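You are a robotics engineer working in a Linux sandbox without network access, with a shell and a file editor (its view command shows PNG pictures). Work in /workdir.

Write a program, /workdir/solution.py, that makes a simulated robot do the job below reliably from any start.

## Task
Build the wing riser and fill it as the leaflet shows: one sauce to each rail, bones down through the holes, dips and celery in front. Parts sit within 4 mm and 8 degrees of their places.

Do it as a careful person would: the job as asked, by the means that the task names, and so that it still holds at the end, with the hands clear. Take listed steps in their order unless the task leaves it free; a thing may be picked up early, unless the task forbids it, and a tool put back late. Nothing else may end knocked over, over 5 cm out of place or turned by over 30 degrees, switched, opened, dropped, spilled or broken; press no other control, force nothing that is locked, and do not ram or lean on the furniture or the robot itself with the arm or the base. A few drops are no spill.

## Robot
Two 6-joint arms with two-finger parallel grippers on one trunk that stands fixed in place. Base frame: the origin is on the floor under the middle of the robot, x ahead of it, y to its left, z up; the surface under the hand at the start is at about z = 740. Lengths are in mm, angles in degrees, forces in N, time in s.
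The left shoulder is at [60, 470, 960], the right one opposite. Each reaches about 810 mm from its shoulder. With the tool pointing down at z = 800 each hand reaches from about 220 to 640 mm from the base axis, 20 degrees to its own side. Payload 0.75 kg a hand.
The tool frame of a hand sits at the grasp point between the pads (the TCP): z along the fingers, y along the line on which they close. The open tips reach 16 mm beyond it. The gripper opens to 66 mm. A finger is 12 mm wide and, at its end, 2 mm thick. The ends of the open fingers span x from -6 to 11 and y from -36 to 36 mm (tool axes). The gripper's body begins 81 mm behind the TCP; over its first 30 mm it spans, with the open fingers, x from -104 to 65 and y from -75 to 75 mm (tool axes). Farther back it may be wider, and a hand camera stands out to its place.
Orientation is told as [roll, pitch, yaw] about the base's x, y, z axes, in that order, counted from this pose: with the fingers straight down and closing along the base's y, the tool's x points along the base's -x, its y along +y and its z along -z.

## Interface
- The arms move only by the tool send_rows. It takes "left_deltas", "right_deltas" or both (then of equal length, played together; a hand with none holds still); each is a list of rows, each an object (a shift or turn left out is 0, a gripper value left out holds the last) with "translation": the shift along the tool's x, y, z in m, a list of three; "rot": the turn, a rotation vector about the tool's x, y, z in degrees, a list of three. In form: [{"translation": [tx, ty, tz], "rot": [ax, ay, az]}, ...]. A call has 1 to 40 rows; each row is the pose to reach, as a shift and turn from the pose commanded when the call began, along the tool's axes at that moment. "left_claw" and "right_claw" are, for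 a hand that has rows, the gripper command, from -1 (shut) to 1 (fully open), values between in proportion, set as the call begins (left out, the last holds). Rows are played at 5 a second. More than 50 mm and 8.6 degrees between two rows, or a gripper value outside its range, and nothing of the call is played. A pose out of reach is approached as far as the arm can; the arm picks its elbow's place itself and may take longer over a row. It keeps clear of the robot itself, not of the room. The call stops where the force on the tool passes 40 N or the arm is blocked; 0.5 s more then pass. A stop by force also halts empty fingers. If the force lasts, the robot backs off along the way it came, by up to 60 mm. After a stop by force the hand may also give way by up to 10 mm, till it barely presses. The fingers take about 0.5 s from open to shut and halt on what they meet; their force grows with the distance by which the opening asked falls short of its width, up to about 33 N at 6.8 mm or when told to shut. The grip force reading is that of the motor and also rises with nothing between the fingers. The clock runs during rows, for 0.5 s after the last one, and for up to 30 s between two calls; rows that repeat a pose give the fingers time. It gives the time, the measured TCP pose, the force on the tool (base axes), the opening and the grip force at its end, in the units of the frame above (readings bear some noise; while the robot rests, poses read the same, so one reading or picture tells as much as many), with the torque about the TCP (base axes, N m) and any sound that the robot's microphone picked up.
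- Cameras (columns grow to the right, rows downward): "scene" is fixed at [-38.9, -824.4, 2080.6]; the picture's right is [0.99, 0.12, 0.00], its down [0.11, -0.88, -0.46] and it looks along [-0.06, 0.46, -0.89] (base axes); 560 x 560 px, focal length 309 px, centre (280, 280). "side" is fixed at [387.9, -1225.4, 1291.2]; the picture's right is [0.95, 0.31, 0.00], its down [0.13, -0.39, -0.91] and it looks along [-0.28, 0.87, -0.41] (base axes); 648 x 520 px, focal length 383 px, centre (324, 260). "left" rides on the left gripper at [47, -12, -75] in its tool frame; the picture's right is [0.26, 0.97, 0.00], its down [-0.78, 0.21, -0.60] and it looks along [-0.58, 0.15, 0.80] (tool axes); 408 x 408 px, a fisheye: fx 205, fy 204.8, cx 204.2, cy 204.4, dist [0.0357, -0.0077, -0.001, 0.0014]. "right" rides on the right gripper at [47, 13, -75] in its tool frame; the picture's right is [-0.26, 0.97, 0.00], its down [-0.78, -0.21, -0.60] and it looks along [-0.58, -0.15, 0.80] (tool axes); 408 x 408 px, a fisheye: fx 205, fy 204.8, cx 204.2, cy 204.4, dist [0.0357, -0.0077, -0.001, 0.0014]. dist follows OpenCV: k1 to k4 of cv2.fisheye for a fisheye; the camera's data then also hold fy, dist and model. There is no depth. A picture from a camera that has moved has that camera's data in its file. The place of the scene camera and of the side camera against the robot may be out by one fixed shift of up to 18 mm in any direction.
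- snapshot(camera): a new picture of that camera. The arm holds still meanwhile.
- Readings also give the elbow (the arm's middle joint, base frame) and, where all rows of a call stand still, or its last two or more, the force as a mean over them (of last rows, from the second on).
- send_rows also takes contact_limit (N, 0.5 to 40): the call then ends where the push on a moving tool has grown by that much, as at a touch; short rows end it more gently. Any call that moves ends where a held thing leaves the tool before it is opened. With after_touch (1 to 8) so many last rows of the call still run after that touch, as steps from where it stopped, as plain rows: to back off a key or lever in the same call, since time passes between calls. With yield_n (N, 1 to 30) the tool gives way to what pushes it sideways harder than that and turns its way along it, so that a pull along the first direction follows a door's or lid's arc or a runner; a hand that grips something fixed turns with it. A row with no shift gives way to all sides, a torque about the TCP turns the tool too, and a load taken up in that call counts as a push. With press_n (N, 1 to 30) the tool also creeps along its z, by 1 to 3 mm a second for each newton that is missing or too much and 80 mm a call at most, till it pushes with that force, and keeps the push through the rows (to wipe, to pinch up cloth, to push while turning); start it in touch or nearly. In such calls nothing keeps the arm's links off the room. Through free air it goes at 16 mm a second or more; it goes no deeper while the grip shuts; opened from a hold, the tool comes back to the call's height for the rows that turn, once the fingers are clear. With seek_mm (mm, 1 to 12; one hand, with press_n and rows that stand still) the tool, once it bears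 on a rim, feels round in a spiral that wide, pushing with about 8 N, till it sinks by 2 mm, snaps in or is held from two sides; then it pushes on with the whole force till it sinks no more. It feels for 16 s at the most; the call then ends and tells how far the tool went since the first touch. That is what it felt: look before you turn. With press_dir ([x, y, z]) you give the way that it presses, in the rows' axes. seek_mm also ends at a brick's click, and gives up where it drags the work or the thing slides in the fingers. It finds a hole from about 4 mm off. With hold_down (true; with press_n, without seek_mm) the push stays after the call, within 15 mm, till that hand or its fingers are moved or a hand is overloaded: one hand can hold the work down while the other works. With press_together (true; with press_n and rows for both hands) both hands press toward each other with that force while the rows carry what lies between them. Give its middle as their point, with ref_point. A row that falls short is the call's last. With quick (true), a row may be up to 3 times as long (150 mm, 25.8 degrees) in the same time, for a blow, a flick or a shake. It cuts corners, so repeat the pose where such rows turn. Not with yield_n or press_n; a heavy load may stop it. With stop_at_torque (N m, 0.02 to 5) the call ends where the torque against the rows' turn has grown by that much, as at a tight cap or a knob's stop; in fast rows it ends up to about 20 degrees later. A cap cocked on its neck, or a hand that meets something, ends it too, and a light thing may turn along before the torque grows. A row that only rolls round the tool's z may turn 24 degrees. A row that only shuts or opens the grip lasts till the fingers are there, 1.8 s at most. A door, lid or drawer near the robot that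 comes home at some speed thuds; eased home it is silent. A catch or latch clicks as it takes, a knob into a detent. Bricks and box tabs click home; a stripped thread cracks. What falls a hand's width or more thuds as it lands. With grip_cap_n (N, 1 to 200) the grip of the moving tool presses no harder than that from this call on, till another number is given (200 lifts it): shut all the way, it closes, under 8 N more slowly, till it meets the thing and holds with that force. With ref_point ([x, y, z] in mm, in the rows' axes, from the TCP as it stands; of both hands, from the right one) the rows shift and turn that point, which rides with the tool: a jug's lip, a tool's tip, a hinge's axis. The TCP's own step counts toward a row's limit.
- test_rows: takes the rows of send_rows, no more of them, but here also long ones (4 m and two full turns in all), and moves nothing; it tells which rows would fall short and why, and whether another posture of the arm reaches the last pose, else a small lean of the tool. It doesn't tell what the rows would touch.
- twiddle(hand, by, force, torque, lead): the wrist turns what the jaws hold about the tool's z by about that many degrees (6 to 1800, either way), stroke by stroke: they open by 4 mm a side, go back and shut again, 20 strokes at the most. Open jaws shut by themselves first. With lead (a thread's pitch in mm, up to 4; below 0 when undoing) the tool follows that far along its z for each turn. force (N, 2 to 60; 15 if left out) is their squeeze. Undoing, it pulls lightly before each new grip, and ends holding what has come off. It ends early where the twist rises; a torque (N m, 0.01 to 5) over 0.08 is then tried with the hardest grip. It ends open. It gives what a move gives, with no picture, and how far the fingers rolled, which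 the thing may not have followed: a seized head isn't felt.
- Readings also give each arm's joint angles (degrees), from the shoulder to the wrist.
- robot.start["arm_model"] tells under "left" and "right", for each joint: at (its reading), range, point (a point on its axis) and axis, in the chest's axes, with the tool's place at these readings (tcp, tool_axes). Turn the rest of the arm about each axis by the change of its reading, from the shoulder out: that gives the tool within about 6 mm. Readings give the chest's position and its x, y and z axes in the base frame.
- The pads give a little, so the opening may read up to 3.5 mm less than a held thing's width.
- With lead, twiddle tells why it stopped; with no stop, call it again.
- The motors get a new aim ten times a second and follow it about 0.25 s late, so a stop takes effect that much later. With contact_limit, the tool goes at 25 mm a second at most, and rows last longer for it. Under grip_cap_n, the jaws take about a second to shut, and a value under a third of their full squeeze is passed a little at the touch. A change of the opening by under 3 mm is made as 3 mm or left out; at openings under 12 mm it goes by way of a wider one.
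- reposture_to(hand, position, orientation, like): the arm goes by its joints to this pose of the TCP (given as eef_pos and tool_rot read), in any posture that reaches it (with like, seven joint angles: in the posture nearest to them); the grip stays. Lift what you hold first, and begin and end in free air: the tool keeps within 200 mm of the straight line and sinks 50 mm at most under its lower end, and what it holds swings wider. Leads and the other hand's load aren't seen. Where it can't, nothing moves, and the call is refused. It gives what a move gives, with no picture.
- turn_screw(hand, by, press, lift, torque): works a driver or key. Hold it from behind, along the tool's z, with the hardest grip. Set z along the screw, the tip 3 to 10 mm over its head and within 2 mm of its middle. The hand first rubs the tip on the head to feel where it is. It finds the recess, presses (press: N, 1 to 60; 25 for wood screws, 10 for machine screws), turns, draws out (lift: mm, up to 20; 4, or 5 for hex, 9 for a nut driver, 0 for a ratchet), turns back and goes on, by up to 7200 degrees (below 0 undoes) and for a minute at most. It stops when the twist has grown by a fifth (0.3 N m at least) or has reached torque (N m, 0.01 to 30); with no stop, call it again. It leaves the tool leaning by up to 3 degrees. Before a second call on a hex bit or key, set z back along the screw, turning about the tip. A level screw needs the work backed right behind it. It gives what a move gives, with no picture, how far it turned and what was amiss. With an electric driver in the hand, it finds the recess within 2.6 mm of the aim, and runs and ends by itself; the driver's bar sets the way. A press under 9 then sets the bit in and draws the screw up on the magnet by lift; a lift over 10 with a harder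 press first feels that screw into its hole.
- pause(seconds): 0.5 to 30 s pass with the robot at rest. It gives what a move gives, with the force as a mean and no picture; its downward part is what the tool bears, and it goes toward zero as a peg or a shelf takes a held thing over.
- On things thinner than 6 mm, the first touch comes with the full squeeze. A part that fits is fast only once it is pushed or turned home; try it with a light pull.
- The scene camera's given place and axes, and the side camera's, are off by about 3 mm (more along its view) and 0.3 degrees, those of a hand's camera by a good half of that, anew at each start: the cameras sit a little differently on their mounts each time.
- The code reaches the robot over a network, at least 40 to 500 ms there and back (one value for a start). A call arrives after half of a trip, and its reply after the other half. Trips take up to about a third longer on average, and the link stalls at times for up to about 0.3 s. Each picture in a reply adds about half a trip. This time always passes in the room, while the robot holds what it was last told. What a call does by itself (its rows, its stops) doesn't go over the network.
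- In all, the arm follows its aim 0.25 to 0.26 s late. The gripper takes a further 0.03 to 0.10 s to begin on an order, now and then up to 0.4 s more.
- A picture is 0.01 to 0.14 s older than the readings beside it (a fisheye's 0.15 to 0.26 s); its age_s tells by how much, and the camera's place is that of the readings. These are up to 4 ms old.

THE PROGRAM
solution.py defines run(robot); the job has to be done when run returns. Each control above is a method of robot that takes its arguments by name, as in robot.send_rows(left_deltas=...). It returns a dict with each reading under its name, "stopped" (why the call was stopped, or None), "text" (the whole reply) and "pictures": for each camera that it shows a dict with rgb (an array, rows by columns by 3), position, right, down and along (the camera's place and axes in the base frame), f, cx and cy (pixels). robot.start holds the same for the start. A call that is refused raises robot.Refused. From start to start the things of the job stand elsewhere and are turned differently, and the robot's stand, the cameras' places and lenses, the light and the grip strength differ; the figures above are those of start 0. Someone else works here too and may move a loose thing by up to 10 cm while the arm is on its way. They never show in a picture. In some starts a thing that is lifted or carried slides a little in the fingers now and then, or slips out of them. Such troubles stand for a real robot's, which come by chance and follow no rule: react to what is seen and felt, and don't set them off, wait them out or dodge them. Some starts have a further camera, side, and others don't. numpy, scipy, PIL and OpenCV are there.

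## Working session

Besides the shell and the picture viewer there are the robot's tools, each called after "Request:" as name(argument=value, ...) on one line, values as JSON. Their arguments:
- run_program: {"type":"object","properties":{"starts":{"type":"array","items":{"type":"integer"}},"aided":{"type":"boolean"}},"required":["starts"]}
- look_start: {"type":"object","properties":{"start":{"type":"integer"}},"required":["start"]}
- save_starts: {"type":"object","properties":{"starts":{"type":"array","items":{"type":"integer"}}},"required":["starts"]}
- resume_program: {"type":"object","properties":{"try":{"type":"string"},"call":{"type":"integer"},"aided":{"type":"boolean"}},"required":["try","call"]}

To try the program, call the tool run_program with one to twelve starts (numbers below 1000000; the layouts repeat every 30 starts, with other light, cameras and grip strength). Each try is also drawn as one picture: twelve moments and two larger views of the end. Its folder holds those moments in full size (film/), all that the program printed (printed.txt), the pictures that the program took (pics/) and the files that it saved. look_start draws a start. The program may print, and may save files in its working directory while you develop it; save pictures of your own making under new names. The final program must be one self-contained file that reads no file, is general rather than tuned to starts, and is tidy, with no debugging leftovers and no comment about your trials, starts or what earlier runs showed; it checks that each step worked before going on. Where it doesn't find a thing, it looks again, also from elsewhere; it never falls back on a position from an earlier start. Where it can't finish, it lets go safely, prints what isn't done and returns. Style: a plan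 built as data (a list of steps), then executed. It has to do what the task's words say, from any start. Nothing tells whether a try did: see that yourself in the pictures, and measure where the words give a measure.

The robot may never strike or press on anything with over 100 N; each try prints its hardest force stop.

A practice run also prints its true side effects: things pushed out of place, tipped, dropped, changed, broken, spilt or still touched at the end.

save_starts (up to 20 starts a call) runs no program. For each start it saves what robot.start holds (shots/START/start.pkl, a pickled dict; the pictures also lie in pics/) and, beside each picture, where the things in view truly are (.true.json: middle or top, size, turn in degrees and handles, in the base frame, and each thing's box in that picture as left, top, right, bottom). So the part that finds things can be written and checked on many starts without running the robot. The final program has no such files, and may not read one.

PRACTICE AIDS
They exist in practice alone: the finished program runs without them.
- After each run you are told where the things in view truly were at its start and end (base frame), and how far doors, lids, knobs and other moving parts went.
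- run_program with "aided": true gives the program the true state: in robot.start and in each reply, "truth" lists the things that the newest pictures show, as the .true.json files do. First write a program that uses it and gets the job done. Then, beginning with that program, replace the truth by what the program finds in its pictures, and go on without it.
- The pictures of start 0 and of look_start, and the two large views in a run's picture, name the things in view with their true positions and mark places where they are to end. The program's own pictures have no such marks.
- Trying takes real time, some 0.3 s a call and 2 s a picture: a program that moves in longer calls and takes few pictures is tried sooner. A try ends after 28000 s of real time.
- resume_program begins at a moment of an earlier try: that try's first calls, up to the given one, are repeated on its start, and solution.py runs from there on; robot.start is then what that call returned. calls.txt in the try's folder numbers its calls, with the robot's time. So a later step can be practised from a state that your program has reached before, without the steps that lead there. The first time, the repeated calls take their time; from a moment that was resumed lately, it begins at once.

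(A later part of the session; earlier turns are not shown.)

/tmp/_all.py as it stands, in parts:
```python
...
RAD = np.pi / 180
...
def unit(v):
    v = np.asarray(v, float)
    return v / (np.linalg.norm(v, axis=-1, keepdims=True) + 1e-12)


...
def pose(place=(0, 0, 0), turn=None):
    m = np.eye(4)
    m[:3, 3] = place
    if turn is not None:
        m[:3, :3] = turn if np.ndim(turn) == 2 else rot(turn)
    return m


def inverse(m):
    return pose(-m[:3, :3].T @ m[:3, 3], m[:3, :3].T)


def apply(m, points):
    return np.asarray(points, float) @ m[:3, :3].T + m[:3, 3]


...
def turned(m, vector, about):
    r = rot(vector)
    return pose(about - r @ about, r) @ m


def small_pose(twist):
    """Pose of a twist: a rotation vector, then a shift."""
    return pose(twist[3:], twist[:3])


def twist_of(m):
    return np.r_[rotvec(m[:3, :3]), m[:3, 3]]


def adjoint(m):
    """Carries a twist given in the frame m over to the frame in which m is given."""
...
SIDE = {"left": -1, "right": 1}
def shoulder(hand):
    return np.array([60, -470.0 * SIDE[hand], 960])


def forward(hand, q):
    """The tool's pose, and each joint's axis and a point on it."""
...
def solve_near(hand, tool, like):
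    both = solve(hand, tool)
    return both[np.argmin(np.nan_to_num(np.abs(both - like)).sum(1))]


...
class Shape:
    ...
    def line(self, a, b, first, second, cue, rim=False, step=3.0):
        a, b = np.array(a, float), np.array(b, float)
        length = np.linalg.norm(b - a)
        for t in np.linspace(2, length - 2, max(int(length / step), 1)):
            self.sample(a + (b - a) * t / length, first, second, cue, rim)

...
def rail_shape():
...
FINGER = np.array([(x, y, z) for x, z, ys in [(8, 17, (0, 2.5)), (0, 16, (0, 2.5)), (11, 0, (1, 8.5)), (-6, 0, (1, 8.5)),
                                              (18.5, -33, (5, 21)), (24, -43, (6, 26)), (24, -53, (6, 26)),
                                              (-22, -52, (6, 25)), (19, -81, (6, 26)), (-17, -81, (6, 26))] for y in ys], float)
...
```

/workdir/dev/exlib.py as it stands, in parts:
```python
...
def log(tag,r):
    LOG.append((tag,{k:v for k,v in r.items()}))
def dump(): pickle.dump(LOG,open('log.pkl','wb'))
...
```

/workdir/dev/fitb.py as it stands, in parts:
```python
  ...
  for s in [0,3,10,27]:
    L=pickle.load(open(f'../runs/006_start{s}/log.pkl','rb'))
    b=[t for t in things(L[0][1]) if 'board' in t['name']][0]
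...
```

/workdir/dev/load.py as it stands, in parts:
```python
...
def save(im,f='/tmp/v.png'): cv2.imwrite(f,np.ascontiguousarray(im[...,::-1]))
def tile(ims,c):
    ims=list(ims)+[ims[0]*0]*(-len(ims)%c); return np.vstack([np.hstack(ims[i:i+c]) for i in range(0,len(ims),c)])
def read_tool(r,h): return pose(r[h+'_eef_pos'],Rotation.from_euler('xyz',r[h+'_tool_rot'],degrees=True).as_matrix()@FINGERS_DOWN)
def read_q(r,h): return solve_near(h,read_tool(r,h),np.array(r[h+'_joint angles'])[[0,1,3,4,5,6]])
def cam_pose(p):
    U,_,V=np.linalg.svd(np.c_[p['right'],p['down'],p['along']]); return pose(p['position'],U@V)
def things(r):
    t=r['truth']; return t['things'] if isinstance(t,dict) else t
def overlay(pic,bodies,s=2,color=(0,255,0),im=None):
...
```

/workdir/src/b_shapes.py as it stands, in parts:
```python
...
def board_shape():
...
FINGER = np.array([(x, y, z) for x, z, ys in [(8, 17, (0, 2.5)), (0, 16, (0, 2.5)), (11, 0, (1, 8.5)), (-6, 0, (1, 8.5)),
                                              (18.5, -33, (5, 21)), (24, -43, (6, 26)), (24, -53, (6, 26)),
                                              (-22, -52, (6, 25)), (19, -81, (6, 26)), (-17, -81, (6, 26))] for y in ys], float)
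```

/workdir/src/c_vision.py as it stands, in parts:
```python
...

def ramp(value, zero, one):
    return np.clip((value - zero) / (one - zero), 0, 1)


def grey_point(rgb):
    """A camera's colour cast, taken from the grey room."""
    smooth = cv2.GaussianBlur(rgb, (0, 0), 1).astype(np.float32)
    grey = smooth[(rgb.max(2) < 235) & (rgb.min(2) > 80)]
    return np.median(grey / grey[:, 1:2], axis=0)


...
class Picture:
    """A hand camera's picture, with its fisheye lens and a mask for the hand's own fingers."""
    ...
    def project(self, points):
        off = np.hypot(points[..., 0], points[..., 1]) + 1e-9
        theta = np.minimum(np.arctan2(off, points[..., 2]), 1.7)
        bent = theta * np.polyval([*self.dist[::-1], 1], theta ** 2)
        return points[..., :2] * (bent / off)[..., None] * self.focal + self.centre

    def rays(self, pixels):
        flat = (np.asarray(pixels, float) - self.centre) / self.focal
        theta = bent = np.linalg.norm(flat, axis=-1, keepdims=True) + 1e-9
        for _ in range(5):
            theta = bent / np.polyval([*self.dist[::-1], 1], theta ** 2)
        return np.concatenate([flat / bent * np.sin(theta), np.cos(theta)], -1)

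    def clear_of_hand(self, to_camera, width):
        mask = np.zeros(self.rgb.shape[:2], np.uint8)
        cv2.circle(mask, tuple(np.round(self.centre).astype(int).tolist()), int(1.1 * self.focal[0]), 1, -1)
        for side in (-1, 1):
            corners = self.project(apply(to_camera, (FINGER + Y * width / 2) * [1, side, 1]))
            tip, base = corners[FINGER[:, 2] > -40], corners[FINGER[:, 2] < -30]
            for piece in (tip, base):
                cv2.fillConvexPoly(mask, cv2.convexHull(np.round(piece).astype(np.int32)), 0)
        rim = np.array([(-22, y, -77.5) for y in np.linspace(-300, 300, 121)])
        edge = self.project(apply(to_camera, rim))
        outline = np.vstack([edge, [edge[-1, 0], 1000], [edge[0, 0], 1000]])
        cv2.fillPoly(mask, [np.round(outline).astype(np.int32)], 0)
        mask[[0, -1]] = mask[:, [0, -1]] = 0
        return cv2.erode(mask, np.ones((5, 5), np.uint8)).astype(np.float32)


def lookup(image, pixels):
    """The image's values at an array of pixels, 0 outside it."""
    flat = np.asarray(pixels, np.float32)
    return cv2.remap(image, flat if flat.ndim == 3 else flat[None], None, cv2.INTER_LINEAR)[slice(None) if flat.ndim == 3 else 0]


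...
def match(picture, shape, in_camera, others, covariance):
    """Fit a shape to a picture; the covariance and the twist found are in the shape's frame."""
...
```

View /tmp/v.png

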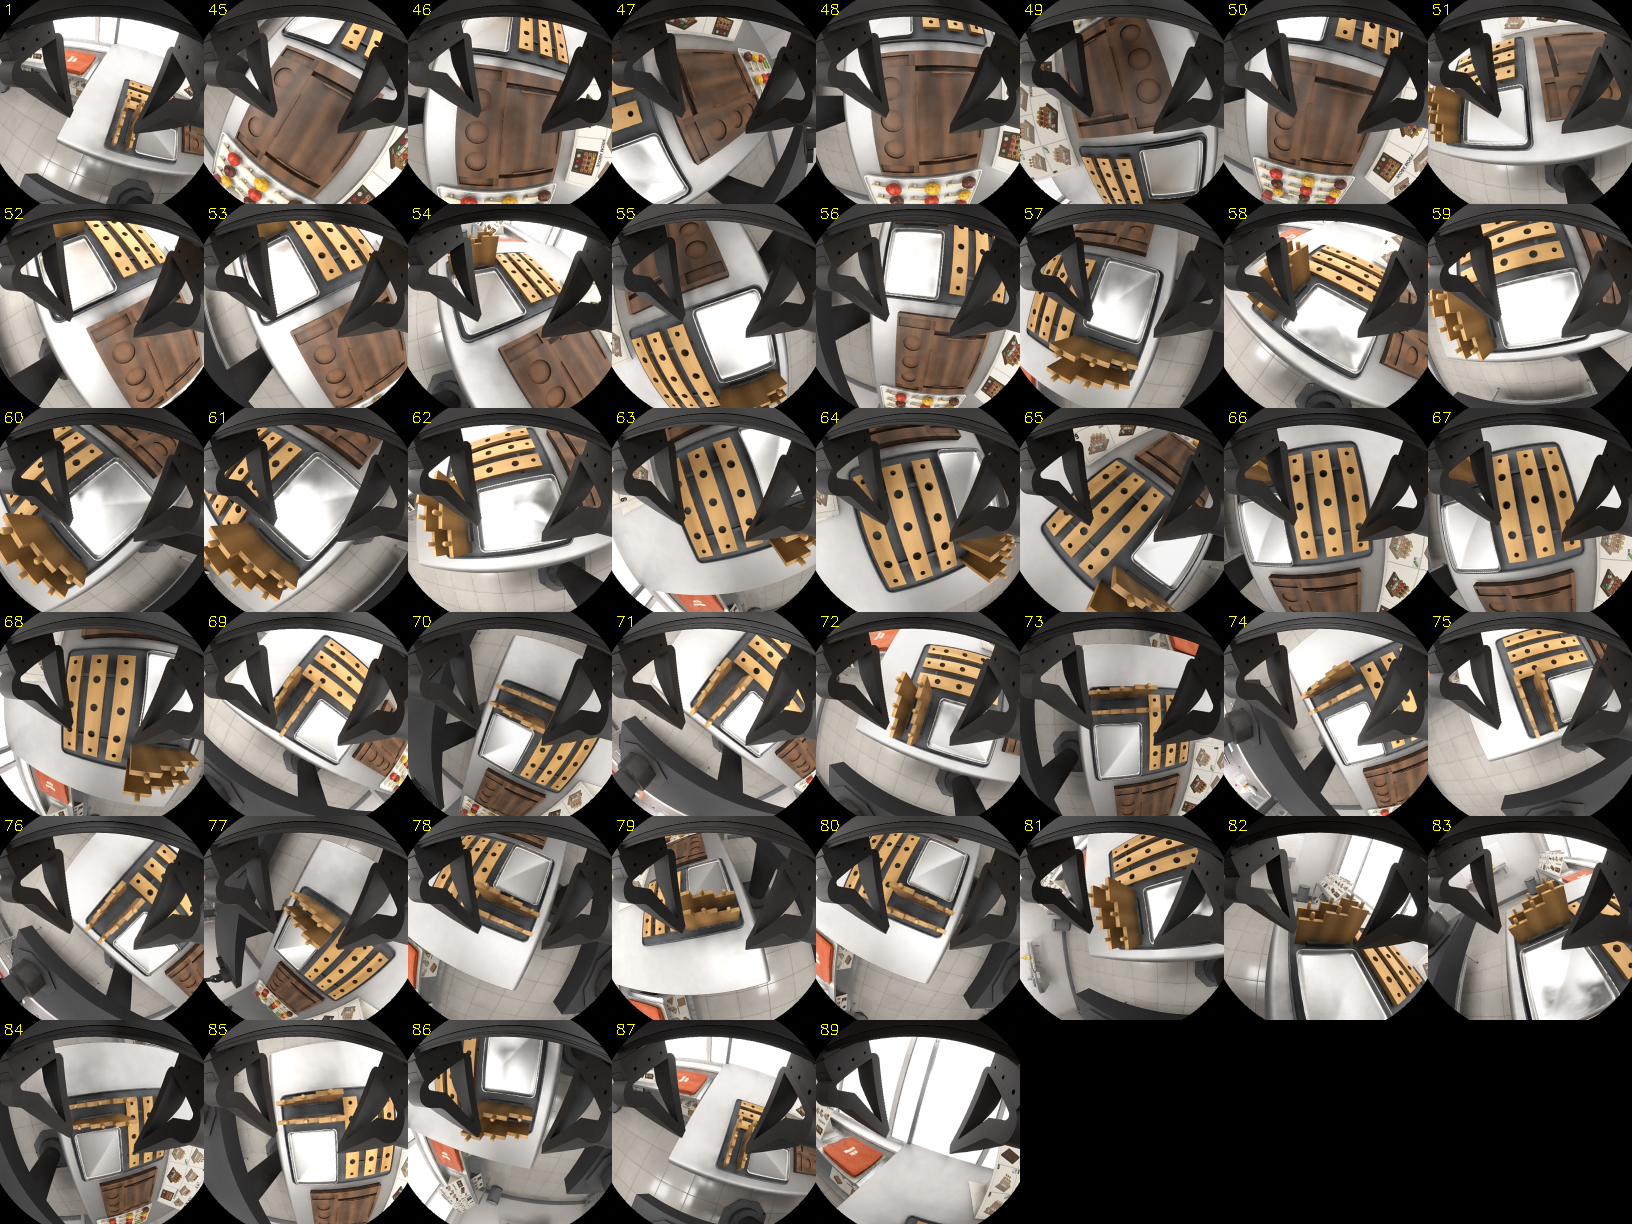

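```bash
cd /workdir; python3 - <<'E'
import re
s=open('src/c_vision.py').read()
old=s[s.index("    def clear_of_hand"):s.index("def lookup")]
new='''    def clear_of_hand(self, to_camera, width):
        mask = np.zeros(self.rgb.shape[:2], np.uint8)
        cv2.circle(mask, tuple(np.round(self.centre).astype(int).tolist()), int(1.13 * self.focal[0]), 1, -1)
        shares = np.linspace(0, 1, 6)[:, None, None, None]
        for side in (-1, 1):
            corners = (FINGER + Y * width / 2) * [1, side, 1]
            for piece in (corners[(FINGER[:, 2] > -40) | (FINGER[:, 0] < -20)], corners[FINGER[:, 2] < -30]):
                points = (piece + shares * (piece[:, None] - piece)).reshape(-1, 3)
                pixels = self.project(apply(to_camera, points))
                cv2.fillConvexPoly(mask, cv2.convexHull(np.round(pixels).astype(np.int32)), 0)
        rows, columns = np.indices(mask.shape)
        mask[self.rays(np.dstack([columns, rows])) @ (to_camera[:3, :3] @ BODY_EDGE) > 0] = 0
        mask[[0, -1]] = mask[:, [0, -1]] = 0
        return cv2.erode(mask, np.ones((5, 5), np.uint8)).astype(np.float32)


'''
s=s.replace(old,new)
s=s.replace("def ramp(value","BODY_EDGE = unit([-0.13, 0, -1])\n\n\ndef ramp(value")
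open('src/c_vision.py','w').write(s)
E
cd dev; cat > t1.py <<'E'
from load import *
import time
L=pickle.load(open('../runs/008_start10/log.pkl','rb')); st=L[0][1]
ims=[]
for i in (90,92,94,96):
    t,r=L[i]; h=t[1:]
    mount=inverse(read_tool(st,h))@cam_pose(st['pictures'][h])
    t0=time.time(); pic=Picture(r['pictures'][h],grey_point(st['pictures'][h]['rgb']),mount,r[h+'_gripper_width']); print(time.time()-t0)
    pic.rgb=(255*(pic.rgb/255.)**.5).astype(np.uint8)
    ims.append(overlay(pic,[],1.5))
save(tile(ims,2))
E
python3 t1.py
```

```text
0.06097054481506348
0.057861328125
0.05120444297790527
0.048158884048461914
```

View /tmp/v.png

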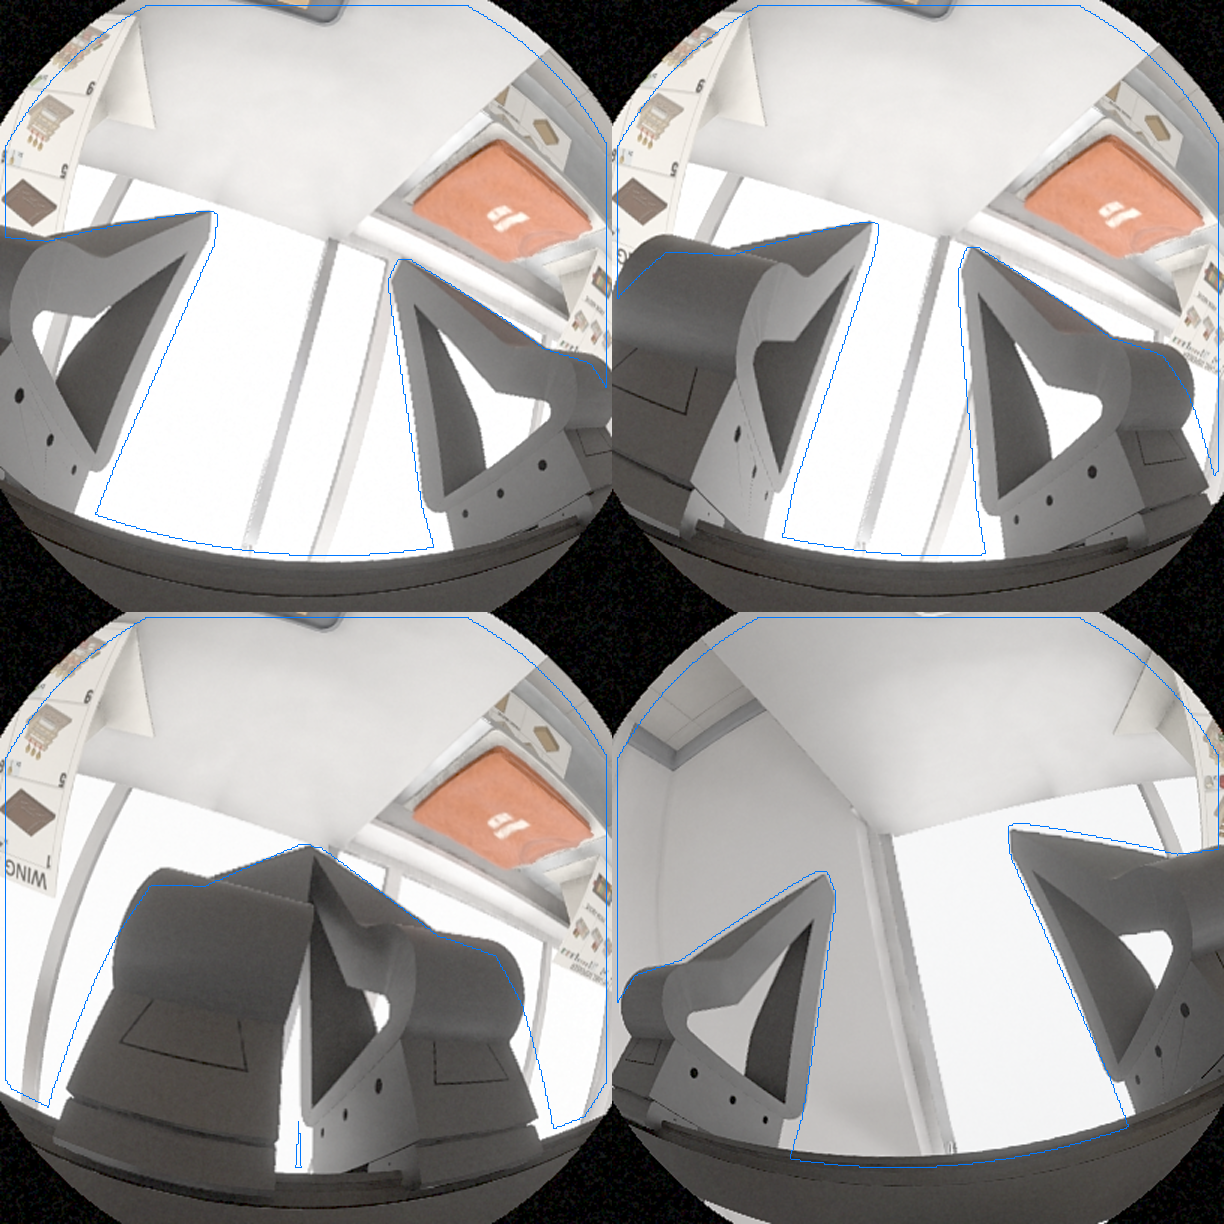

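```bash
cd /workdir; python3 - <<'E'
s=open('src/c_vision.py').read()
s=s.replace("unit([-0.13, 0, -1])","unit([-0.19, 0, -1])")
open('src/c_vision.py','w').write(s)
s=open('src/b_shapes.py').read()
s=s.replace("(24, -43, (6, 26)), (24, -53, (6, 26))","(25, -41, (6, 27)), (26, -53, (6, 27))")
open('src/b_shapes.py','w').write(s)
E
cat > src/d_world.py <<'E'
# ---------------------------------------------------------------- the filter

# An arm's errors: joint offsets, sag under its weight, the camera's mount, the stand, and play in the joints.
OFFSET, SAG, MOUNT, STAND, PLAY = slice(0, 6), slice(6, 10), slice(10, 16), slice(16, 22), slice(22, 28)
ARM_SPREAD = np.r_[1.0, 1.0, 1.0, 3.5, 3.5, 3.5, [1.2] * 4, [0.25] * 3, [1.5] * 3, [0.1] * 3, [1.5] * 3,
                   0.06, 0.06, 0.08, 0.15, 0.15, 0.15]
PICTURE_FLOOR = np.diag([0.08] * 6) ** 2


def spread_of(*sigmas):
    return np.diag(np.square(sigmas, dtype=float))


class Thing:
    """A part, with its pose in the frame of its parent: the room (None), a hand, or another part."""

    def __init__(self, kind, shape, states, colour=None):
        self.kind, self.shape, self.states, self.colour = kind, shape, states, colour
        self.parent, self.local = None, np.eye(4)
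        self.placed = False

    def __str__(self):
        return f"{self.colour} {self.kind}" if self.colour else self.kind


class World:
    """An extended Kalman filter over the errors of both arms and the poses of the parts."""

    def __init__(self, mounts, joints):
        self.mounts, self.joints = mounts, dict(joints)
        self.errors = {hand: np.zeros(len(ARM_SPREAD)) for hand in SIDE}
        self.states = {hand: np.arange(len(ARM_SPREAD)) + k * len(ARM_SPREAD) for k, hand in enumerate(SIDE)}
        self.covariance = spread_of(*ARM_SPREAD, *ARM_SPREAD)
        self.things = []

    # ------------------------------------------------------------ arms

    @staticmethod
    def bending(hand, q):
        """How far each unit of sag turns each joint."""
        tool, axes, points = forward(hand, q)
        masses = [(apply(tool, -110 * Z), 1.0, 4), (points[3], 0.5, 2), (points[2], 1.0, 1)]
        table = np.zeros((6, 4))
        for joint, scale in zip(range(1, 5), (1000, 400, 90, 90)):
            moment = sum(mass * (at - points[joint]) for at, mass, last in masses if joint <= last)
            table[joint, joint - 1] = (moment[1] * -axes[joint, 0] + moment[0] * axes[joint, 1]) / scale
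        return table

    def stand(self, hand):
        root = pose(shoulder(hand))
        return root @ small_pose(self.errors[hand][STAND]) @ inverse(root)

    def joint_error(self, hand, q):
        e = self.errors[hand]
        return e[OFFSET] + e[PLAY] + self.bending(hand, q) @ e[SAG]

    def tool(self, hand, q=None):
        """Where the tool truly is at these joint readings."""
        q = self.joints[hand] if q is None else q
        return self.stand(hand) @ forward(hand, q + self.joint_error(hand, q))[0]

    def readings_for(self, hand, tool, like):
        """The joint readings at which the tool truly is at this pose; NaN out of reach."""
        true = solve_near(hand, inverse(self.stand(hand)) @ tool, like)
        if np.isnan(true).any():
            return true
        return true - self.joint_error(hand, true - self.joint_error(hand, true))

    def mount(self, hand):
        return self.mounts[hand] @ small_pose(self.errors[hand][MOUNT])

    def camera(self, hand):
        return self.tool(hand) @ self.mount(hand)

    def moved(self, hand, q, shaken=False):
        """Take new joint readings; the play is drawn anew as far as the joints have turned."""
        kept = np.exp(-np.abs(q - self.joints[hand]).sum() / 25 - 2 * shaken) * 0.97
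        play = self.states[hand][PLAY]
        self.errors[hand][PLAY] *= kept
        self.covariance[play] *= kept
        self.covariance[:, play] *= kept
        self.covariance[play, play] += (1 - kept ** 2) * ARM_SPREAD[PLAY] ** 2
        self.joints[hand] = q

    # ------------------------------------------------------------ poses and their slopes

    def where(self, node):
        if node is None:
            return np.eye(4)
        return self.tool(node) if node in SIDE else self.where(node.parent) @ node.local

    def slope(self, node):
        """How the node's pose, as a twist in the base frame, changes with the filter's states."""
        if node is None:
            return np.zeros((6, len(self.covariance)))
        if node not in SIDE:
            slope = self.slope(node.parent)
            slope[:, node.states] = adjoint(self.where(node))
            return slope
        q, states, slope = self.joints[node], self.states[node], self.slope(None)
        _, axes, points = forward(node, q + self.joint_error(node, q))
        joints = np.vstack([axes.T, np.cross(points, axes).T * RAD])
        slope[:, states[OFFSET]] = slope[:, states[PLAY]] = joints
        slope[:, states[SAG]] = joints @ self.bending(node, q)
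        slope[:, states[STAND]] = adjoint(pose(shoulder(node)))
        return slope

    def camera_slope(self, hand):
        slope = self.slope(hand)
        slope[:, self.states[hand][MOUNT]] = adjoint(self.camera(hand))
        return slope

    def doubt(self, node, against, at):
        """The covariance of the node's pose against another's, as a twist in the frame `at`."""
        slope = adjoint(inverse(at)) @ (self.slope(node) - self.slope(against))
        return slope @ self.covariance @ slope.T

    # ------------------------------------------------------------ things

    def add(self, kind, shape, colour=None):
        count = len(self.covariance)
        self.covariance = np.pad(self.covariance, (0, 6))
        thing = Thing(kind, shape, np.arange(count, count + 6), colour)
        self.things.append(thing)
        return thing

    def put(self, thing, parent, local, spread):
        """Forget what was known of the thing, and start from this pose."""
        thing.parent, thing.local = parent, local
        self.covariance[thing.states] = self.covariance[:, thing.states] = 0
        self.loosen(thing, spread)

    def loosen(self, thing, spread):
        self.covariance[np.ix_(thing.states, thing.states)] += spread

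    def attach(self, thing, parent):
        """Let the thing ride on another parent from where it is."""
        where = self.where(thing)
        change = np.eye(len(self.covariance))
        change[thing.states] = adjoint(inverse(where)) @ (self.slope(thing) - self.slope(parent))
        self.covariance = change @ self.covariance @ change.T
        thing.parent, thing.local = parent, inverse(self.where(parent)) @ where

    def bodies(self, frame_pose=None, without=()):
        back = np.eye(4) if frame_pose is None else inverse(frame_pose)
        return [(thing.shape, back @ self.where(thing)) for thing in self.things if thing not in without]

    # ------------------------------------------------------------ measurements

    def correct(self, slope, information, pull, shrink=True):
        """Take in a measurement of slope @ states, given in information form."""
        shared = self.covariance @ slope.T
        gain = shared @ np.linalg.inv(np.eye(len(pull)) + information @ slope @ shared)
        step = gain @ pull
        for hand in SIDE:
            self.errors[hand] += step[self.states[hand]]
        for thing in self.things:
            thing.local = thing.local @ small_pose(step[thing.states])
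        if shrink:
            self.covariance -= gain @ information @ shared.T
            self.covariance = (self.covariance + self.covariance.T) / 2

    def pin(self, thing, against, local, sigmas):
        """Take in that the thing has this pose in another's frame, within these sigmas of its own twist."""
        where = self.where(thing)
        slope = adjoint(inverse(where)) @ (self.slope(thing) - self.slope(against))
        information = np.diag(1 / np.square(sigmas, dtype=float))
        self.correct(slope, information, information @ twist_of(inverse(where) @ self.where(against) @ local))

    def compare(self, hand, picture, thing, extra=0.0):
        """Match the thing to the picture without taking the result in."""
        camera, where = self.camera(hand), self.where(thing)
        slope = adjoint(inverse(where)) @ (self.slope(thing) - self.camera_slope(hand))
        spread = slope @ self.covariance @ slope.T + PICTURE_FLOOR + extra
        return match(picture, thing.shape, inverse(camera) @ where, self.bodies(camera, [thing]), spread), slope, spread

    def observe(self, hand, picture, thing, edges=0.45, inside=0.55):
        """Match the thing to the picture and take the result in, if it fits; gives the match and whether it did."""
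        for again in (True, True, False):
            found, slope, spread = self.compare(hand, picture, thing)
            if found.seen < 12 or found.edges < edges or found.inside < inside or found.misfit > 45:
                return found, False
            pull = (found.information + np.linalg.inv(spread)) @ found.twist
            damping = np.linalg.inv(np.eye(6) + found.information @ PICTURE_FLOOR)
            far = again and (np.abs(found.twist[:3]).max() > 3 or np.abs(found.twist[3:]).max() > 12)
            self.correct(slope, damping @ found.information, damping @ pull, shrink=not far)
            if not far:
                return found, True


E
cat >> dev/load.py <<'E'
def new_world(st):
    return World({h:inverse(read_tool(st,h))@cam_pose(st['pictures'][h]) for h in SIDE},{h:read_q(st,h) for h in SIDE})
def greys(st): return {h:grey_point(st['pictures'][h]['rgb']) for h in SIDE}
E
cd dev; cat > t2.py <<'E'
from load import *
import time
for s in (0,3,10,27):
    L=pickle.load(open(f'../runs/006_start{s}/log.pkl','rb')); st=L[0][1]
    W=new_world(st); G=greys(st)
    tr=[t for t in things(L[1][1]) if 'board' in t['name']] or [t for t in things(st) if 'board' in t['name']]; tr=tr[0]
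    B=W.add('board',board_shape()); W.put(B,None,pose([*tr['centre'][:2],760],Z*(tr['yaw']+90)),spread_of(.05,.05,.5,.5,.5,.2))
    out={h:[] for h in SIDE}
    for tag,r in L[1:]:
        h=[k for k in r['pictures']][0] if 'pictures' in r and r['pictures'] else None
        if h not in SIDE or h+'_eef_pos' not in r: continue
        W.moved(h,read_q(r,h)); pic=Picture(r['pictures'][h],G[h],W.mounts[h],66)
        T0=W.tool(h)
        m,ok=W.observe(h,pic,B)
        out[h].append((ok,m.edges,m.inside,m.misfit,*twist_of(inverse(T0)@W.tool(h))))
    for h in SIDE:
        o=np.array(out[h]); print(s,h,'ok',o[:,0].sum(),len(o),'edges',np.median(o[:,1]),'misfit',np.percentile(o[:,3],[50,90]),'innov',o[8:,4:].std(0)); print('   ',W.errors[h][:22]); print(o[:3])
E
python3 t2.py
```

```text
0 left ok 26.0 26 edges 0.8593893017976788 misfit [1.53 3.65] innov [0.06 0.07 0.06 0.26 0.36 0.24]
    [ 0.55 -0.34  0.05 -0.36 -1.25  2.01  0.08 -0.1   0.43  0.1   0.06  0.16  0.11  0.32  0.38 -1.98 -0.08  0.06 -0.01 -3.33  1.38 -1.17]
[[ 1.    0.87  0.95  2.19  0.81 -0.09 -1.14  2.47  2.91 -1.62]
 [ 1.    0.89  0.99  6.4  -0.18  0.43  0.07  2.96 -0.96  1.  ]
 [ 1.    0.93  0.93  3.46  0.22  0.12 -0.26  1.23 -0.72  0.72]]
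0 right ok 26.0 26 edges 0.8378567141376112 misfit [1.   3.69] innov [0.06 0.05 0.09 0.37 0.29 0.17]
    [-0.14 -0.45  0.06 -0.1   0.37 -0.89  0.08  0.04  0.06  0.05  0.13 -0.06 -0.08  1.05 -0.24 -0.2   0.08  0.05 -0.   -0.83  1.17 -2.37]
[[ 1.    0.82  0.96  0.35 -0.3   0.15 -1.02  1.43 -0.62 -0.12]
 [ 1.    0.84  0.96  3.    0.11 -0.62  0.33 -3.37  1.05 -1.56]
 [ 1.    0.85  0.99  1.06  0.03  0.   -0.17  0.9  -0.13 -0.13]]
3 left ok 26.0 26 edges 0.8512950145327356 misfit [ 5.39 14.47] innov [0.14 0.14 0.28 0.68 0.42 0.68]
    [-0.79  0.1  -0.25  2.35 -0.42  0.53 -0.34  0.62  0.36  0.19 -0.08 -0.01 -0.05  1.38  0.71  2.66 -0.03 -0.02  0.01 -1.41  0.64  0.78]
[[ 1.    0.84  0.99  2.71  0.99  1.16 -2.47 -2.24 -2.78 -6.15]
 [ 1.    0.84  1.   13.74  0.19  0.51 -0.08  1.77 -5.14  2.43]
 [ 1.    0.93  0.98  7.67  0.62  0.19 -0.23  0.85 -1.83  0.65]]
3 right ok 26.0 26 edges 0.8641174605542914 misfit [ 3.75 12.11] innov [0.16 0.15 0.26 0.74 0.57 0.57]
    [ 1.72 -0.04 -0.54 -4.69  0.05 -5.58  0.16  0.26  0.82  0.21 -0.03  0.13  0.03  0.73 -0.4  -2.64  0.02  0.02  0.02  0.43  1.72  0.03]
[[  1.     0.85   0.98   0.09   2.16  -2.07 -11.16   6.54  -6.3    4.05]
 [  1.     0.86   0.99   6.84  -0.3    0.34   0.44   0.85  -0.23   0.18]
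 [  1.     0.93   0.92   0.95  -0.04  -0.15  -0.03  -0.83   1.12   1.24]]
10 left ok 26.0 26 edges 0.8486436634341381 misfit [0.85 2.37] innov [0.05 0.07 0.06 0.37 0.29 0.17]
    [-1.6  -0.16  0.29  3.53  1.17  2.35 -0.03  0.08 -0.14 -0.02 -0.06  0.15  0.1  -0.16  2.5  -0.59  0.09 -0.1   0.02  1.72 -0.01  0.88]
[[ 1.    0.88  1.    0.01  2.29 -2.28 -4.65  4.68  0.39 -5.19]
 [ 1.    0.95  0.98  3.27 -0.3  -0.04 -0.26 -2.18  2.75  0.05]
 [ 1.    0.85  0.98  3.11 -0.06  0.1   0.16  0.66  0.38  1.61]]
10 right ok 26.0 26 edges 0.858933545563072 misfit [1.2  2.85] innov [0.05 0.03 0.08 0.36 0.39 0.27]
    [ 0.68 -0.29  0.38 -1.29 -1.51  3.08  0.04  0.22 -0.1  -0.02  0.02 -0.17 -0.14  0.98  1.6  -4.48 -0.08 -0.11  0.01 -0.58 -1.21 -0.5 ]
[[ 1.    0.82  0.99  2.77 -0.75 -1.11  1.74  1.52 -1.37 -2.66]
 [ 1.    0.84  1.    1.96  0.1  -0.01 -0.14  1.01 -0.97  0.17]
 [ 1.    0.91  0.93  2.45  0.43  0.19  0.35  0.71 -0.19  2.25]]
27 left ok 25.0 26 edges 0.8603595320654268 misfit [12.62 34.44] innov [0.18 0.22 0.39 1.03 0.52 0.63]
    [-0.66  0.03 -0.35  2.21  1.06  1.18 -0.16  0.52  0.76  0.08  0.15  0.14  0.12 -0.99  0.86 -0.12 -0.1   0.04  0.01  3.5   1.1   1.28]
[[ 1.    0.88  1.    2.95  0.3   1.75 -2.32 -0.89 -7.68 -5.73]
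 [ 1.    0.94  0.93 16.81  0.73  0.84 -0.77  3.64  0.05  1.78]
 [ 1.    0.88  0.95 38.82  0.12 -0.3  -0.31 -1.07  2.    3.55]]
27 right ok 26.0 26 edges 0.8344071061643836 misfit [ 6.16 12.84] innov [0.16 0.17 0.26 0.88 0.54 0.5 ]
    [-1.5  -0.34 -0.8   4.72  1.51  2.46 -0.05  0.54  0.69  0.03  0.03 -0.29 -0.2   0.36  0.36 -0.25  0.17  0.12 -0.02  1.51 -3.69 -2.23]
[[  1.     0.79   0.96   0.01  -0.87   3.05   6.26  -4.61   3.47 -11.01]
 [  1.     0.79   0.98   6.45  -0.38  -0.05   0.41  -0.15   1.62   0.2 ]
 [  1.     0.88   0.92   5.08   0.8   -0.61   1.07  -1.45  -1.23   0.65]]
```

```bash
cd /workdir/dev; cat > t3.py <<'E'
from load import *
from scipy.optimize import least_squares
D={}
for s in (0,3,10,27):
    L=pickle.load(open(f'../runs/006_start{s}/log.pkl','rb')); st=L[0][1]
    W=new_world(st); G=greys(st)
    tr=[t for t in things(st) if 'board' in t['name']][0]
    B=W.add('board',board_shape()); W.put(B,None,pose([*tr['centre'][:2],760],Z*(tr['yaw']+90)),spread_of(.05,.05,.5,.5,.5,.2))
    for rep in range(2):
      for tag,r in L[1:]:
        h=[k for k in r['pictures']][0] if 'pictures' in r and r['pictures'] else None
        if h not in SIDE or h+'_eef_pos' not in r: continue
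        W.moved(h,read_q(r,h)); pic=Picture(r['pictures'][h],G[h],W.mounts[h],66)
        if rep:
            m,sl,sp=W.compare(h,pic,B,spread_of(1,1,1,4,4,4))
            M=inverse(W.camera(h))@W.where(B)@small_pose(m.twist)
            D.setdefault((s,h),dict(recs=[],mount=W.mounts[h]))['recs'].append((read_q(r,h),M,m.information,r))
            D[s,h]['B']=W.where(B); D[s,h]['e']=W.errors[h].copy()
        else: W.observe(h,pic,B)
pickle.dump(D,open('/tmp/D.pkl','wb'))
print(D[3,'left']['recs'][0][3].keys())
E
python3 t3.py; cat > t4.py <<'E'
from load import *
from scipy.optimize import least_squares
D=pickle.load(open('/tmp/D.pkl','rb'))
def fit(s,h,feat,sig=1.0,links=False):
    d=D[s,h]; recs=d['recs']
    F=[feat(h,q,recs[i-1][0],r) for i,(q,M,I,r) in enumerate(recs)]; nf=F[0].shape[1]
    Bd=[World.bending(h,q) for q,*_ in recs]
    Ls=[np.linalg.cholesky(np.linalg.inv(np.linalg.inv(I+1e-3*np.eye(6))+np.eye(6)*.03**2)).T for q,M,I,r in recs]
    def res(x,raw=False):
        out=[]
        root=pose(shoulder(h)); S=root@small_pose(x[16:22])@inverse(root)
        for (q,M,I,r),f,b,Lc in zip(recs,F,Bd,Ls):
            C=S@forward(h,q+x[:6]+b@x[6:10]+f@x[22:])[0]@d['mount']@small_pose(x[10:16])
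            e=twist_of(inverse(inverse(C)@d['B'])@M)
            out.append(Lc@e if not raw else twist_of(inverse(C)@d['B']@inverse(M)))
        if raw: return np.array(out)
        return np.r_[np.concatenate(out),x[:22]/ARM_SPREAD[:22]/2,x[22:]/sig]
    r=least_squares(res,np.r_[d['e'][:22],np.zeros(nf)],max_nfev=6)
    return np.sqrt((r.fun[:len(recs)*6]**2).mean()),r.x,res(r.x,True).std(0)
def grav(h,q):
    b=World.bending(h,q); return b.sum(1)
feats={'none':lambda h,q,p,r:np.zeros((6,1)),
 'scale':lambda h,q,p,r:np.diag(q/100),
 'sincos':lambda h,q,p,r:np.c_[np.diag(np.sin(q*RAD)),np.diag(np.cos(q*RAD))],
 'dir':lambda h,q,p,r:np.diag(np.sign(q-p)),
 'gsign':lambda h,q,p,r:np.diag(np.tanh(grav(h,q)*8)),
 }
if __name__=='__main__':
  for k in [(0,'left'),(3,'left'),(3,'right'),(27,'left'),(27,'right')]:
    for n,f in feats.items():
        c,x,sd=fit(*k,f); print(k,n,'%.2f'%c,sd,x[22:])
E
python3 t4.py
```

```text
dict_keys(['stopped', 'text', 'time', 'left_eef_pos', 'left_tool_rot', 'left_ft_force', 'left_ft_torque', 'left_gripper_width', 'left_finger_force', 'left_joint angles', 'left_elbow', 'right_eef_pos', 'right_tool_rot', 'right_ft_force', 'right_ft_torque', 'right_gripper_width', 'right_finger_force', 'right_joint angles', 'right_elbow', 'chest position', 'chest axes', 'truth', 'pictures', 'taken', 'cmd'])
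(0, 'left') none 2.04 [0.15 0.14 0.07 0.66 0.79 0.23] [0.]
(0, 'left') scale 1.98 [0.16 0.14 0.08 0.63 0.8  0.22] [ 0.06  0.72  0.1  -0.14  0.02  0.03]
(0, 'left') sincos 1.90 [0.16 0.13 0.08 0.61 0.83 0.22] [ 0.15  0.94 -0.3   0.03  0.05  0.02  0.12  0.25 -0.27  0.15  0.05  0.04]
(0, 'left') dir 1.94 [0.15 0.14 0.07 0.67 0.8  0.24] [ 0.01 -0.   -0.02 -0.01 -0.02  0.02]
(0, 'left') gsign 2.00 [0.15 0.14 0.07 0.66 0.78 0.23] [ 0.   -0.02 -0.18 -0.1   0.02  0.  ]
(3, 'left') none 7.18 [0.22 0.22 0.34 0.97 0.98 0.63] [0.]
(3, 'left') scale 6.71 [0.18 0.2  0.29 0.98 0.8  0.58] [-0.23 -0.44 -1.07 -0.51 -1.07 -0.09]
(3, 'left') sincos 6.58 [0.19 0.21 0.31 1.   0.83 0.62] [-1.09  1.37 -0.61  0.41 -0.58 -0.12 -0.81  1.05  0.43  0.65  0.54  0.  ]
(3, 'left') dir 5.58 [0.16 0.21 0.22 0.95 0.83 0.62] [ 0.03 -0.02 -0.05 -0.19 -0.06 -0.12]
(3, 'left') gsign 7.12 [0.21 0.22 0.34 0.97 0.98 0.62] [-0.    0.25 -0.06 -0.16  0.07  0.  ]
(3, 'right') none 6.18 [0.18 0.19 0.3  0.71 0.7  0.69] [0.]
(3, 'right') scale 5.95 [0.16 0.17 0.29 0.69 0.55 0.74] [ 0.03  0.02 -1.06 -0.62 -0.72 -0.2 ]
(3, 'right') sincos 5.63 [0.18 0.15 0.29 0.58 0.56 0.66] [ 1.15  0.98 -0.97 -1.12 -0.5  -0.04  1.23  1.    0.13 -0.28  0.23  0.17]
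(3, 'right') dir 4.45 [0.16 0.16 0.24 0.71 0.75 0.5 ] [ 0.03 -0.06 -0.09 -0.12 -0.05 -0.13]
(3, 'right') gsign 6.17 [0.18 0.19 0.3  0.72 0.7  0.68] [-0.    0.02 -0.1  -0.    0.03  0.  ]
(27, 'left') none 9.74 [0.26 0.3  0.49 1.24 0.81 1.32] [0.]
(27, 'left') scale 8.78 [0.26 0.3  0.4  1.41 0.78 1.16] [-1.45  1.8  -1.59 -0.66 -1.87 -0.22]
(27, 'left') sincos 8.65 [0.27 0.3  0.4  1.37 0.86 1.18] [-3.53  0.65 -0.63  0.58 -0.73 -0.17 -2.93 -0.47  0.89  0.98  1.04  0.17]
(27, 'left') dir 8.34 [0.24 0.27 0.35 1.18 1.1  1.22] [ 0.04 -0.07 -0.08 -0.16 -0.07 -0.16]
(27, 'left') gsign 9.65 [0.25 0.31 0.48 1.26 0.77 1.31] [ 0.    0.63 -0.18 -0.06  0.23  0.  ]
(27, 'right') none 6.69 [0.27 0.28 0.28 1.23 1.17 0.52] [0.]
(27, 'right') scale 6.39 [0.25 0.28 0.25 1.32 1.   0.49] [-0.74  0.01 -0.91 -0.7  -0.91 -0.2 ]
(27, 'right') sincos 6.24 [0.25 0.25 0.27 1.25 0.92 0.5 ] [ 0.57  0.36 -0.22 -0.03 -0.63 -0.3   1.16  0.21  0.47  0.36  0.27 -0.12]
(27, 'right') dir 5.06 [0.25 0.25 0.21 1.17 1.11 0.56] [ 0.02  0.   -0.02 -0.18 -0.04 -0.11]
(27, 'right') gsign 6.62 [0.27 0.27 0.29 1.21 1.15 0.52] [-0.    0.12 -0.27 -0.14 -0.07  0.  ]
```

```bash
cd /workdir; sed -i 's/\[0.25\] \* 3, \[1.5\] \* 3, \[0.1\] \* 3, \[1.5\] \* 3,/[0.2] * 3, 1.3, 1.3, 2.5, [0.1] * 3, [1.5] * 3,/; s/0.06, 0.06, 0.08, 0.15, 0.15, 0.15\]/0.07, 0.09, 0.11, 0.25, 0.2, 0.2]/' src/d_world.py; cd dev; cat > t5.py <<'E'
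from load import *
L=pickle.load(open('../runs/008_start10/log.pkl','rb')); st=L[0][1]
ARM_SPREAD[PLAY]*=0.3
W=new_world(st); G=greys(st)
for t in things(st):
    if 'board' in t['name']:
        B=W.add('board',board_shape()); W.put(B,None,pose([*t['centre'][:2],760],Z*(t['yaw']+90)),spread_of(.02,.02,.3,.3,.3,1))
    if 'rail' in t['name']:
        R=W.add('rail',rail_shape()); W.put(R,None,pose([*t['centre'][:2],752],Z*(t['yaw']+90)),spread_of(.02,.02,.3,.3,.3,.1))
for rep in range(2):
  out={}
  for i,(h,r) in enumerate(L):
    if h not in SIDE: continue
    W.moved(h,read_q(r,h)); pic=Picture(r['pictures'][h],G[h],W.mounts[h],66)
    res=[W.observe(h,pic,t) for t in W.things]
    out[i]=(h,W.camera(h),pic,[ok for m,ok in res])
for t in W.things: print(t.kind,twist_of(t.local))
print({i:sum(o[3]) for i,o in out.items()})
print(W.errors)
pickle.dump(({i:(h,C) for i,(h,C,p,_) in out.items()},[t.local for t in W.things]),open('/tmp/cams.pkl','wb'))
E
python3 t5.py; cat > ms.py <<'E'
from load import *
L=pickle.load(open('../runs/008_start10/log.pkl','rb')); st=L[0][1]; G=greys(st); W=new_world(st)
CAM,LOC=pickle.load(open('/tmp/cams.pkl','rb'))
def PIC(i): h=CAM[i][0]; return Picture(L[i][1]['pictures'][h],G[h],W.mounts[h],66)
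def rect(i,F,xr,yr,s=6,grid=10,gamma=.7):
    """F: frame; picture on its z=0 plane, x right, y up"""
    p=PIC(i); xs=np.arange(xr[0],xr[1],1/s); ys=np.arange(yr[1],yr[0],-1/s)
    P=np.dstack([*np.meshgrid(xs,ys),np.zeros((len(ys),len(xs)))])
    uv=p.project(apply(inverse(CAM[i][1])@F,P)).astype(np.float32)
    im=cv2.remap(p.rgb,uv,None,cv2.INTER_CUBIC); im=(255*(im/255.)**gamma).astype(np.uint8)
    if grid:
        ov=im.copy()
        for x in np.arange(np.ceil(xr[0]/grid)*grid,xr[1],grid):
            u=int(round((x-xr[0])*s)); cv2.line(ov,(u,0),(u,len(ys)),(0,255,255),1); cv2.putText(im,'%d'%x,(u+2,len(ys)-4),0,.35,(0,0,255),1); cv2.putText(ov,'%d'%x,(u+2,len(ys)-4),0,.35,(0,0,255),1)
        for y in np.arange(np.ceil(yr[0]/grid)*grid,yr[1],grid):
            v=int(round((yr[1]-y)*s)); cv2.line(ov,(0,v),(len(xs),v),(0,255,255),1); cv2.putText(im,'%d'%y,(2,v-2),0,.35,(0,0,255),1); cv2.putText(ov,'%d'%y,(2,v-2),0,.35,(0,0,255),1)
        im=cv2.addWeighted(im,.7,ov,.3,0)
    cv2.putText(im,str(i)+' cam %d %d %d'%tuple(apply(inverse(F),CAM[i][1][:3,3])),(30,14),0,.45,(255,0,0),1)
    return im
E
python3 -c "
from ms import *
F=pose((419,383-4.5,744),np.c_[X,Z,-Y])
save(tile([rect(i,F,(-80,80),(-10,125),5) for i in (82,83,58,59)],2))"
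```

```text
board [  0.01   0.02   0.12 512.21   9.57 759.72]
rail [  0.    -0.     0.09 519.76 315.03 752.07]
rail [  0.02  -0.     0.1  575.91 315.12 752.04]
rail [ -0.01   0.01   0.03 632.07 315.22 751.89]
{1: 4, 2: 3, 3: 4, 4: 1, 5: 2, 6: 3, 7: 4, 8: 2, 9: 1, 10: 1, 11: 1, 12: 4, 13: 1, 14: 1, 15: 1, 16: 1, 17: 1, 18: 1, 19: 1, 20: 2, 21: 0, 22: 0, 23: 0, 24: 1, 25: 1, 26: 1, 27: 0, 28: 0, 29: 0, 30: 0, 31: 0, 32: 0, 33: 0, 34: 0, 35: 0, 36: 0, 37: 0, 38: 1, 39: 1, 40: 1, 41: 1, 42: 1, 43: 1, 44: 1, 45: 3, 46: 4, 47: 3, 48: 1, 49: 4, 50: 4, 51: 4, 52: 4, 53: 4, 54: 4, 55: 4, 56: 2, 57: 4, 58: 4, 59: 3, 60: 3, 61: 4, 62: 3, 63: 3, 64: 4, 65: 4, 66: 4, 67: 4, 68: 4, 69: 4, 70: 4, 71: 3, 72: 4, 73: 4, 74: 3, 75: 3, 76: 3, 77: 4, 78: 2, 79: 3, 80: 1, 81: 3, 82: 2, 83: 1, 84: 4, 85: 4, 86: 1, 87: 4, 88: 1, 89: 0, 95: 0}
{'left': array([-1.38,  0.35,  0.45,  3.65,  1.2 ,  2.24,  0.27, -0.25, -0.12,  0.04,  0.02,  0.13,  0.1 ,  0.2 ,  3.  , -1.34, -0.23, -0.69,  0.01,  3.88,  1.7 ,  0.88, -0.  ,
        0.  ,  0.  , -0.  ,  0.  ,  0.  ]), 'right': array([ 0.4 ,  0.01,  0.27, -1.12, -1.49,  3.04,  0.12,  0.08, -0.06,  0.01,  0.04, -0.14, -0.1 ,  0.55,  1.64, -4.66, -0.09, -0.22,  0.  , -2.4 , -0.22,  0.65, -0.  ,
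       -0.  , -0.  ,  0.  , -0.  ,  0.  ])}
```

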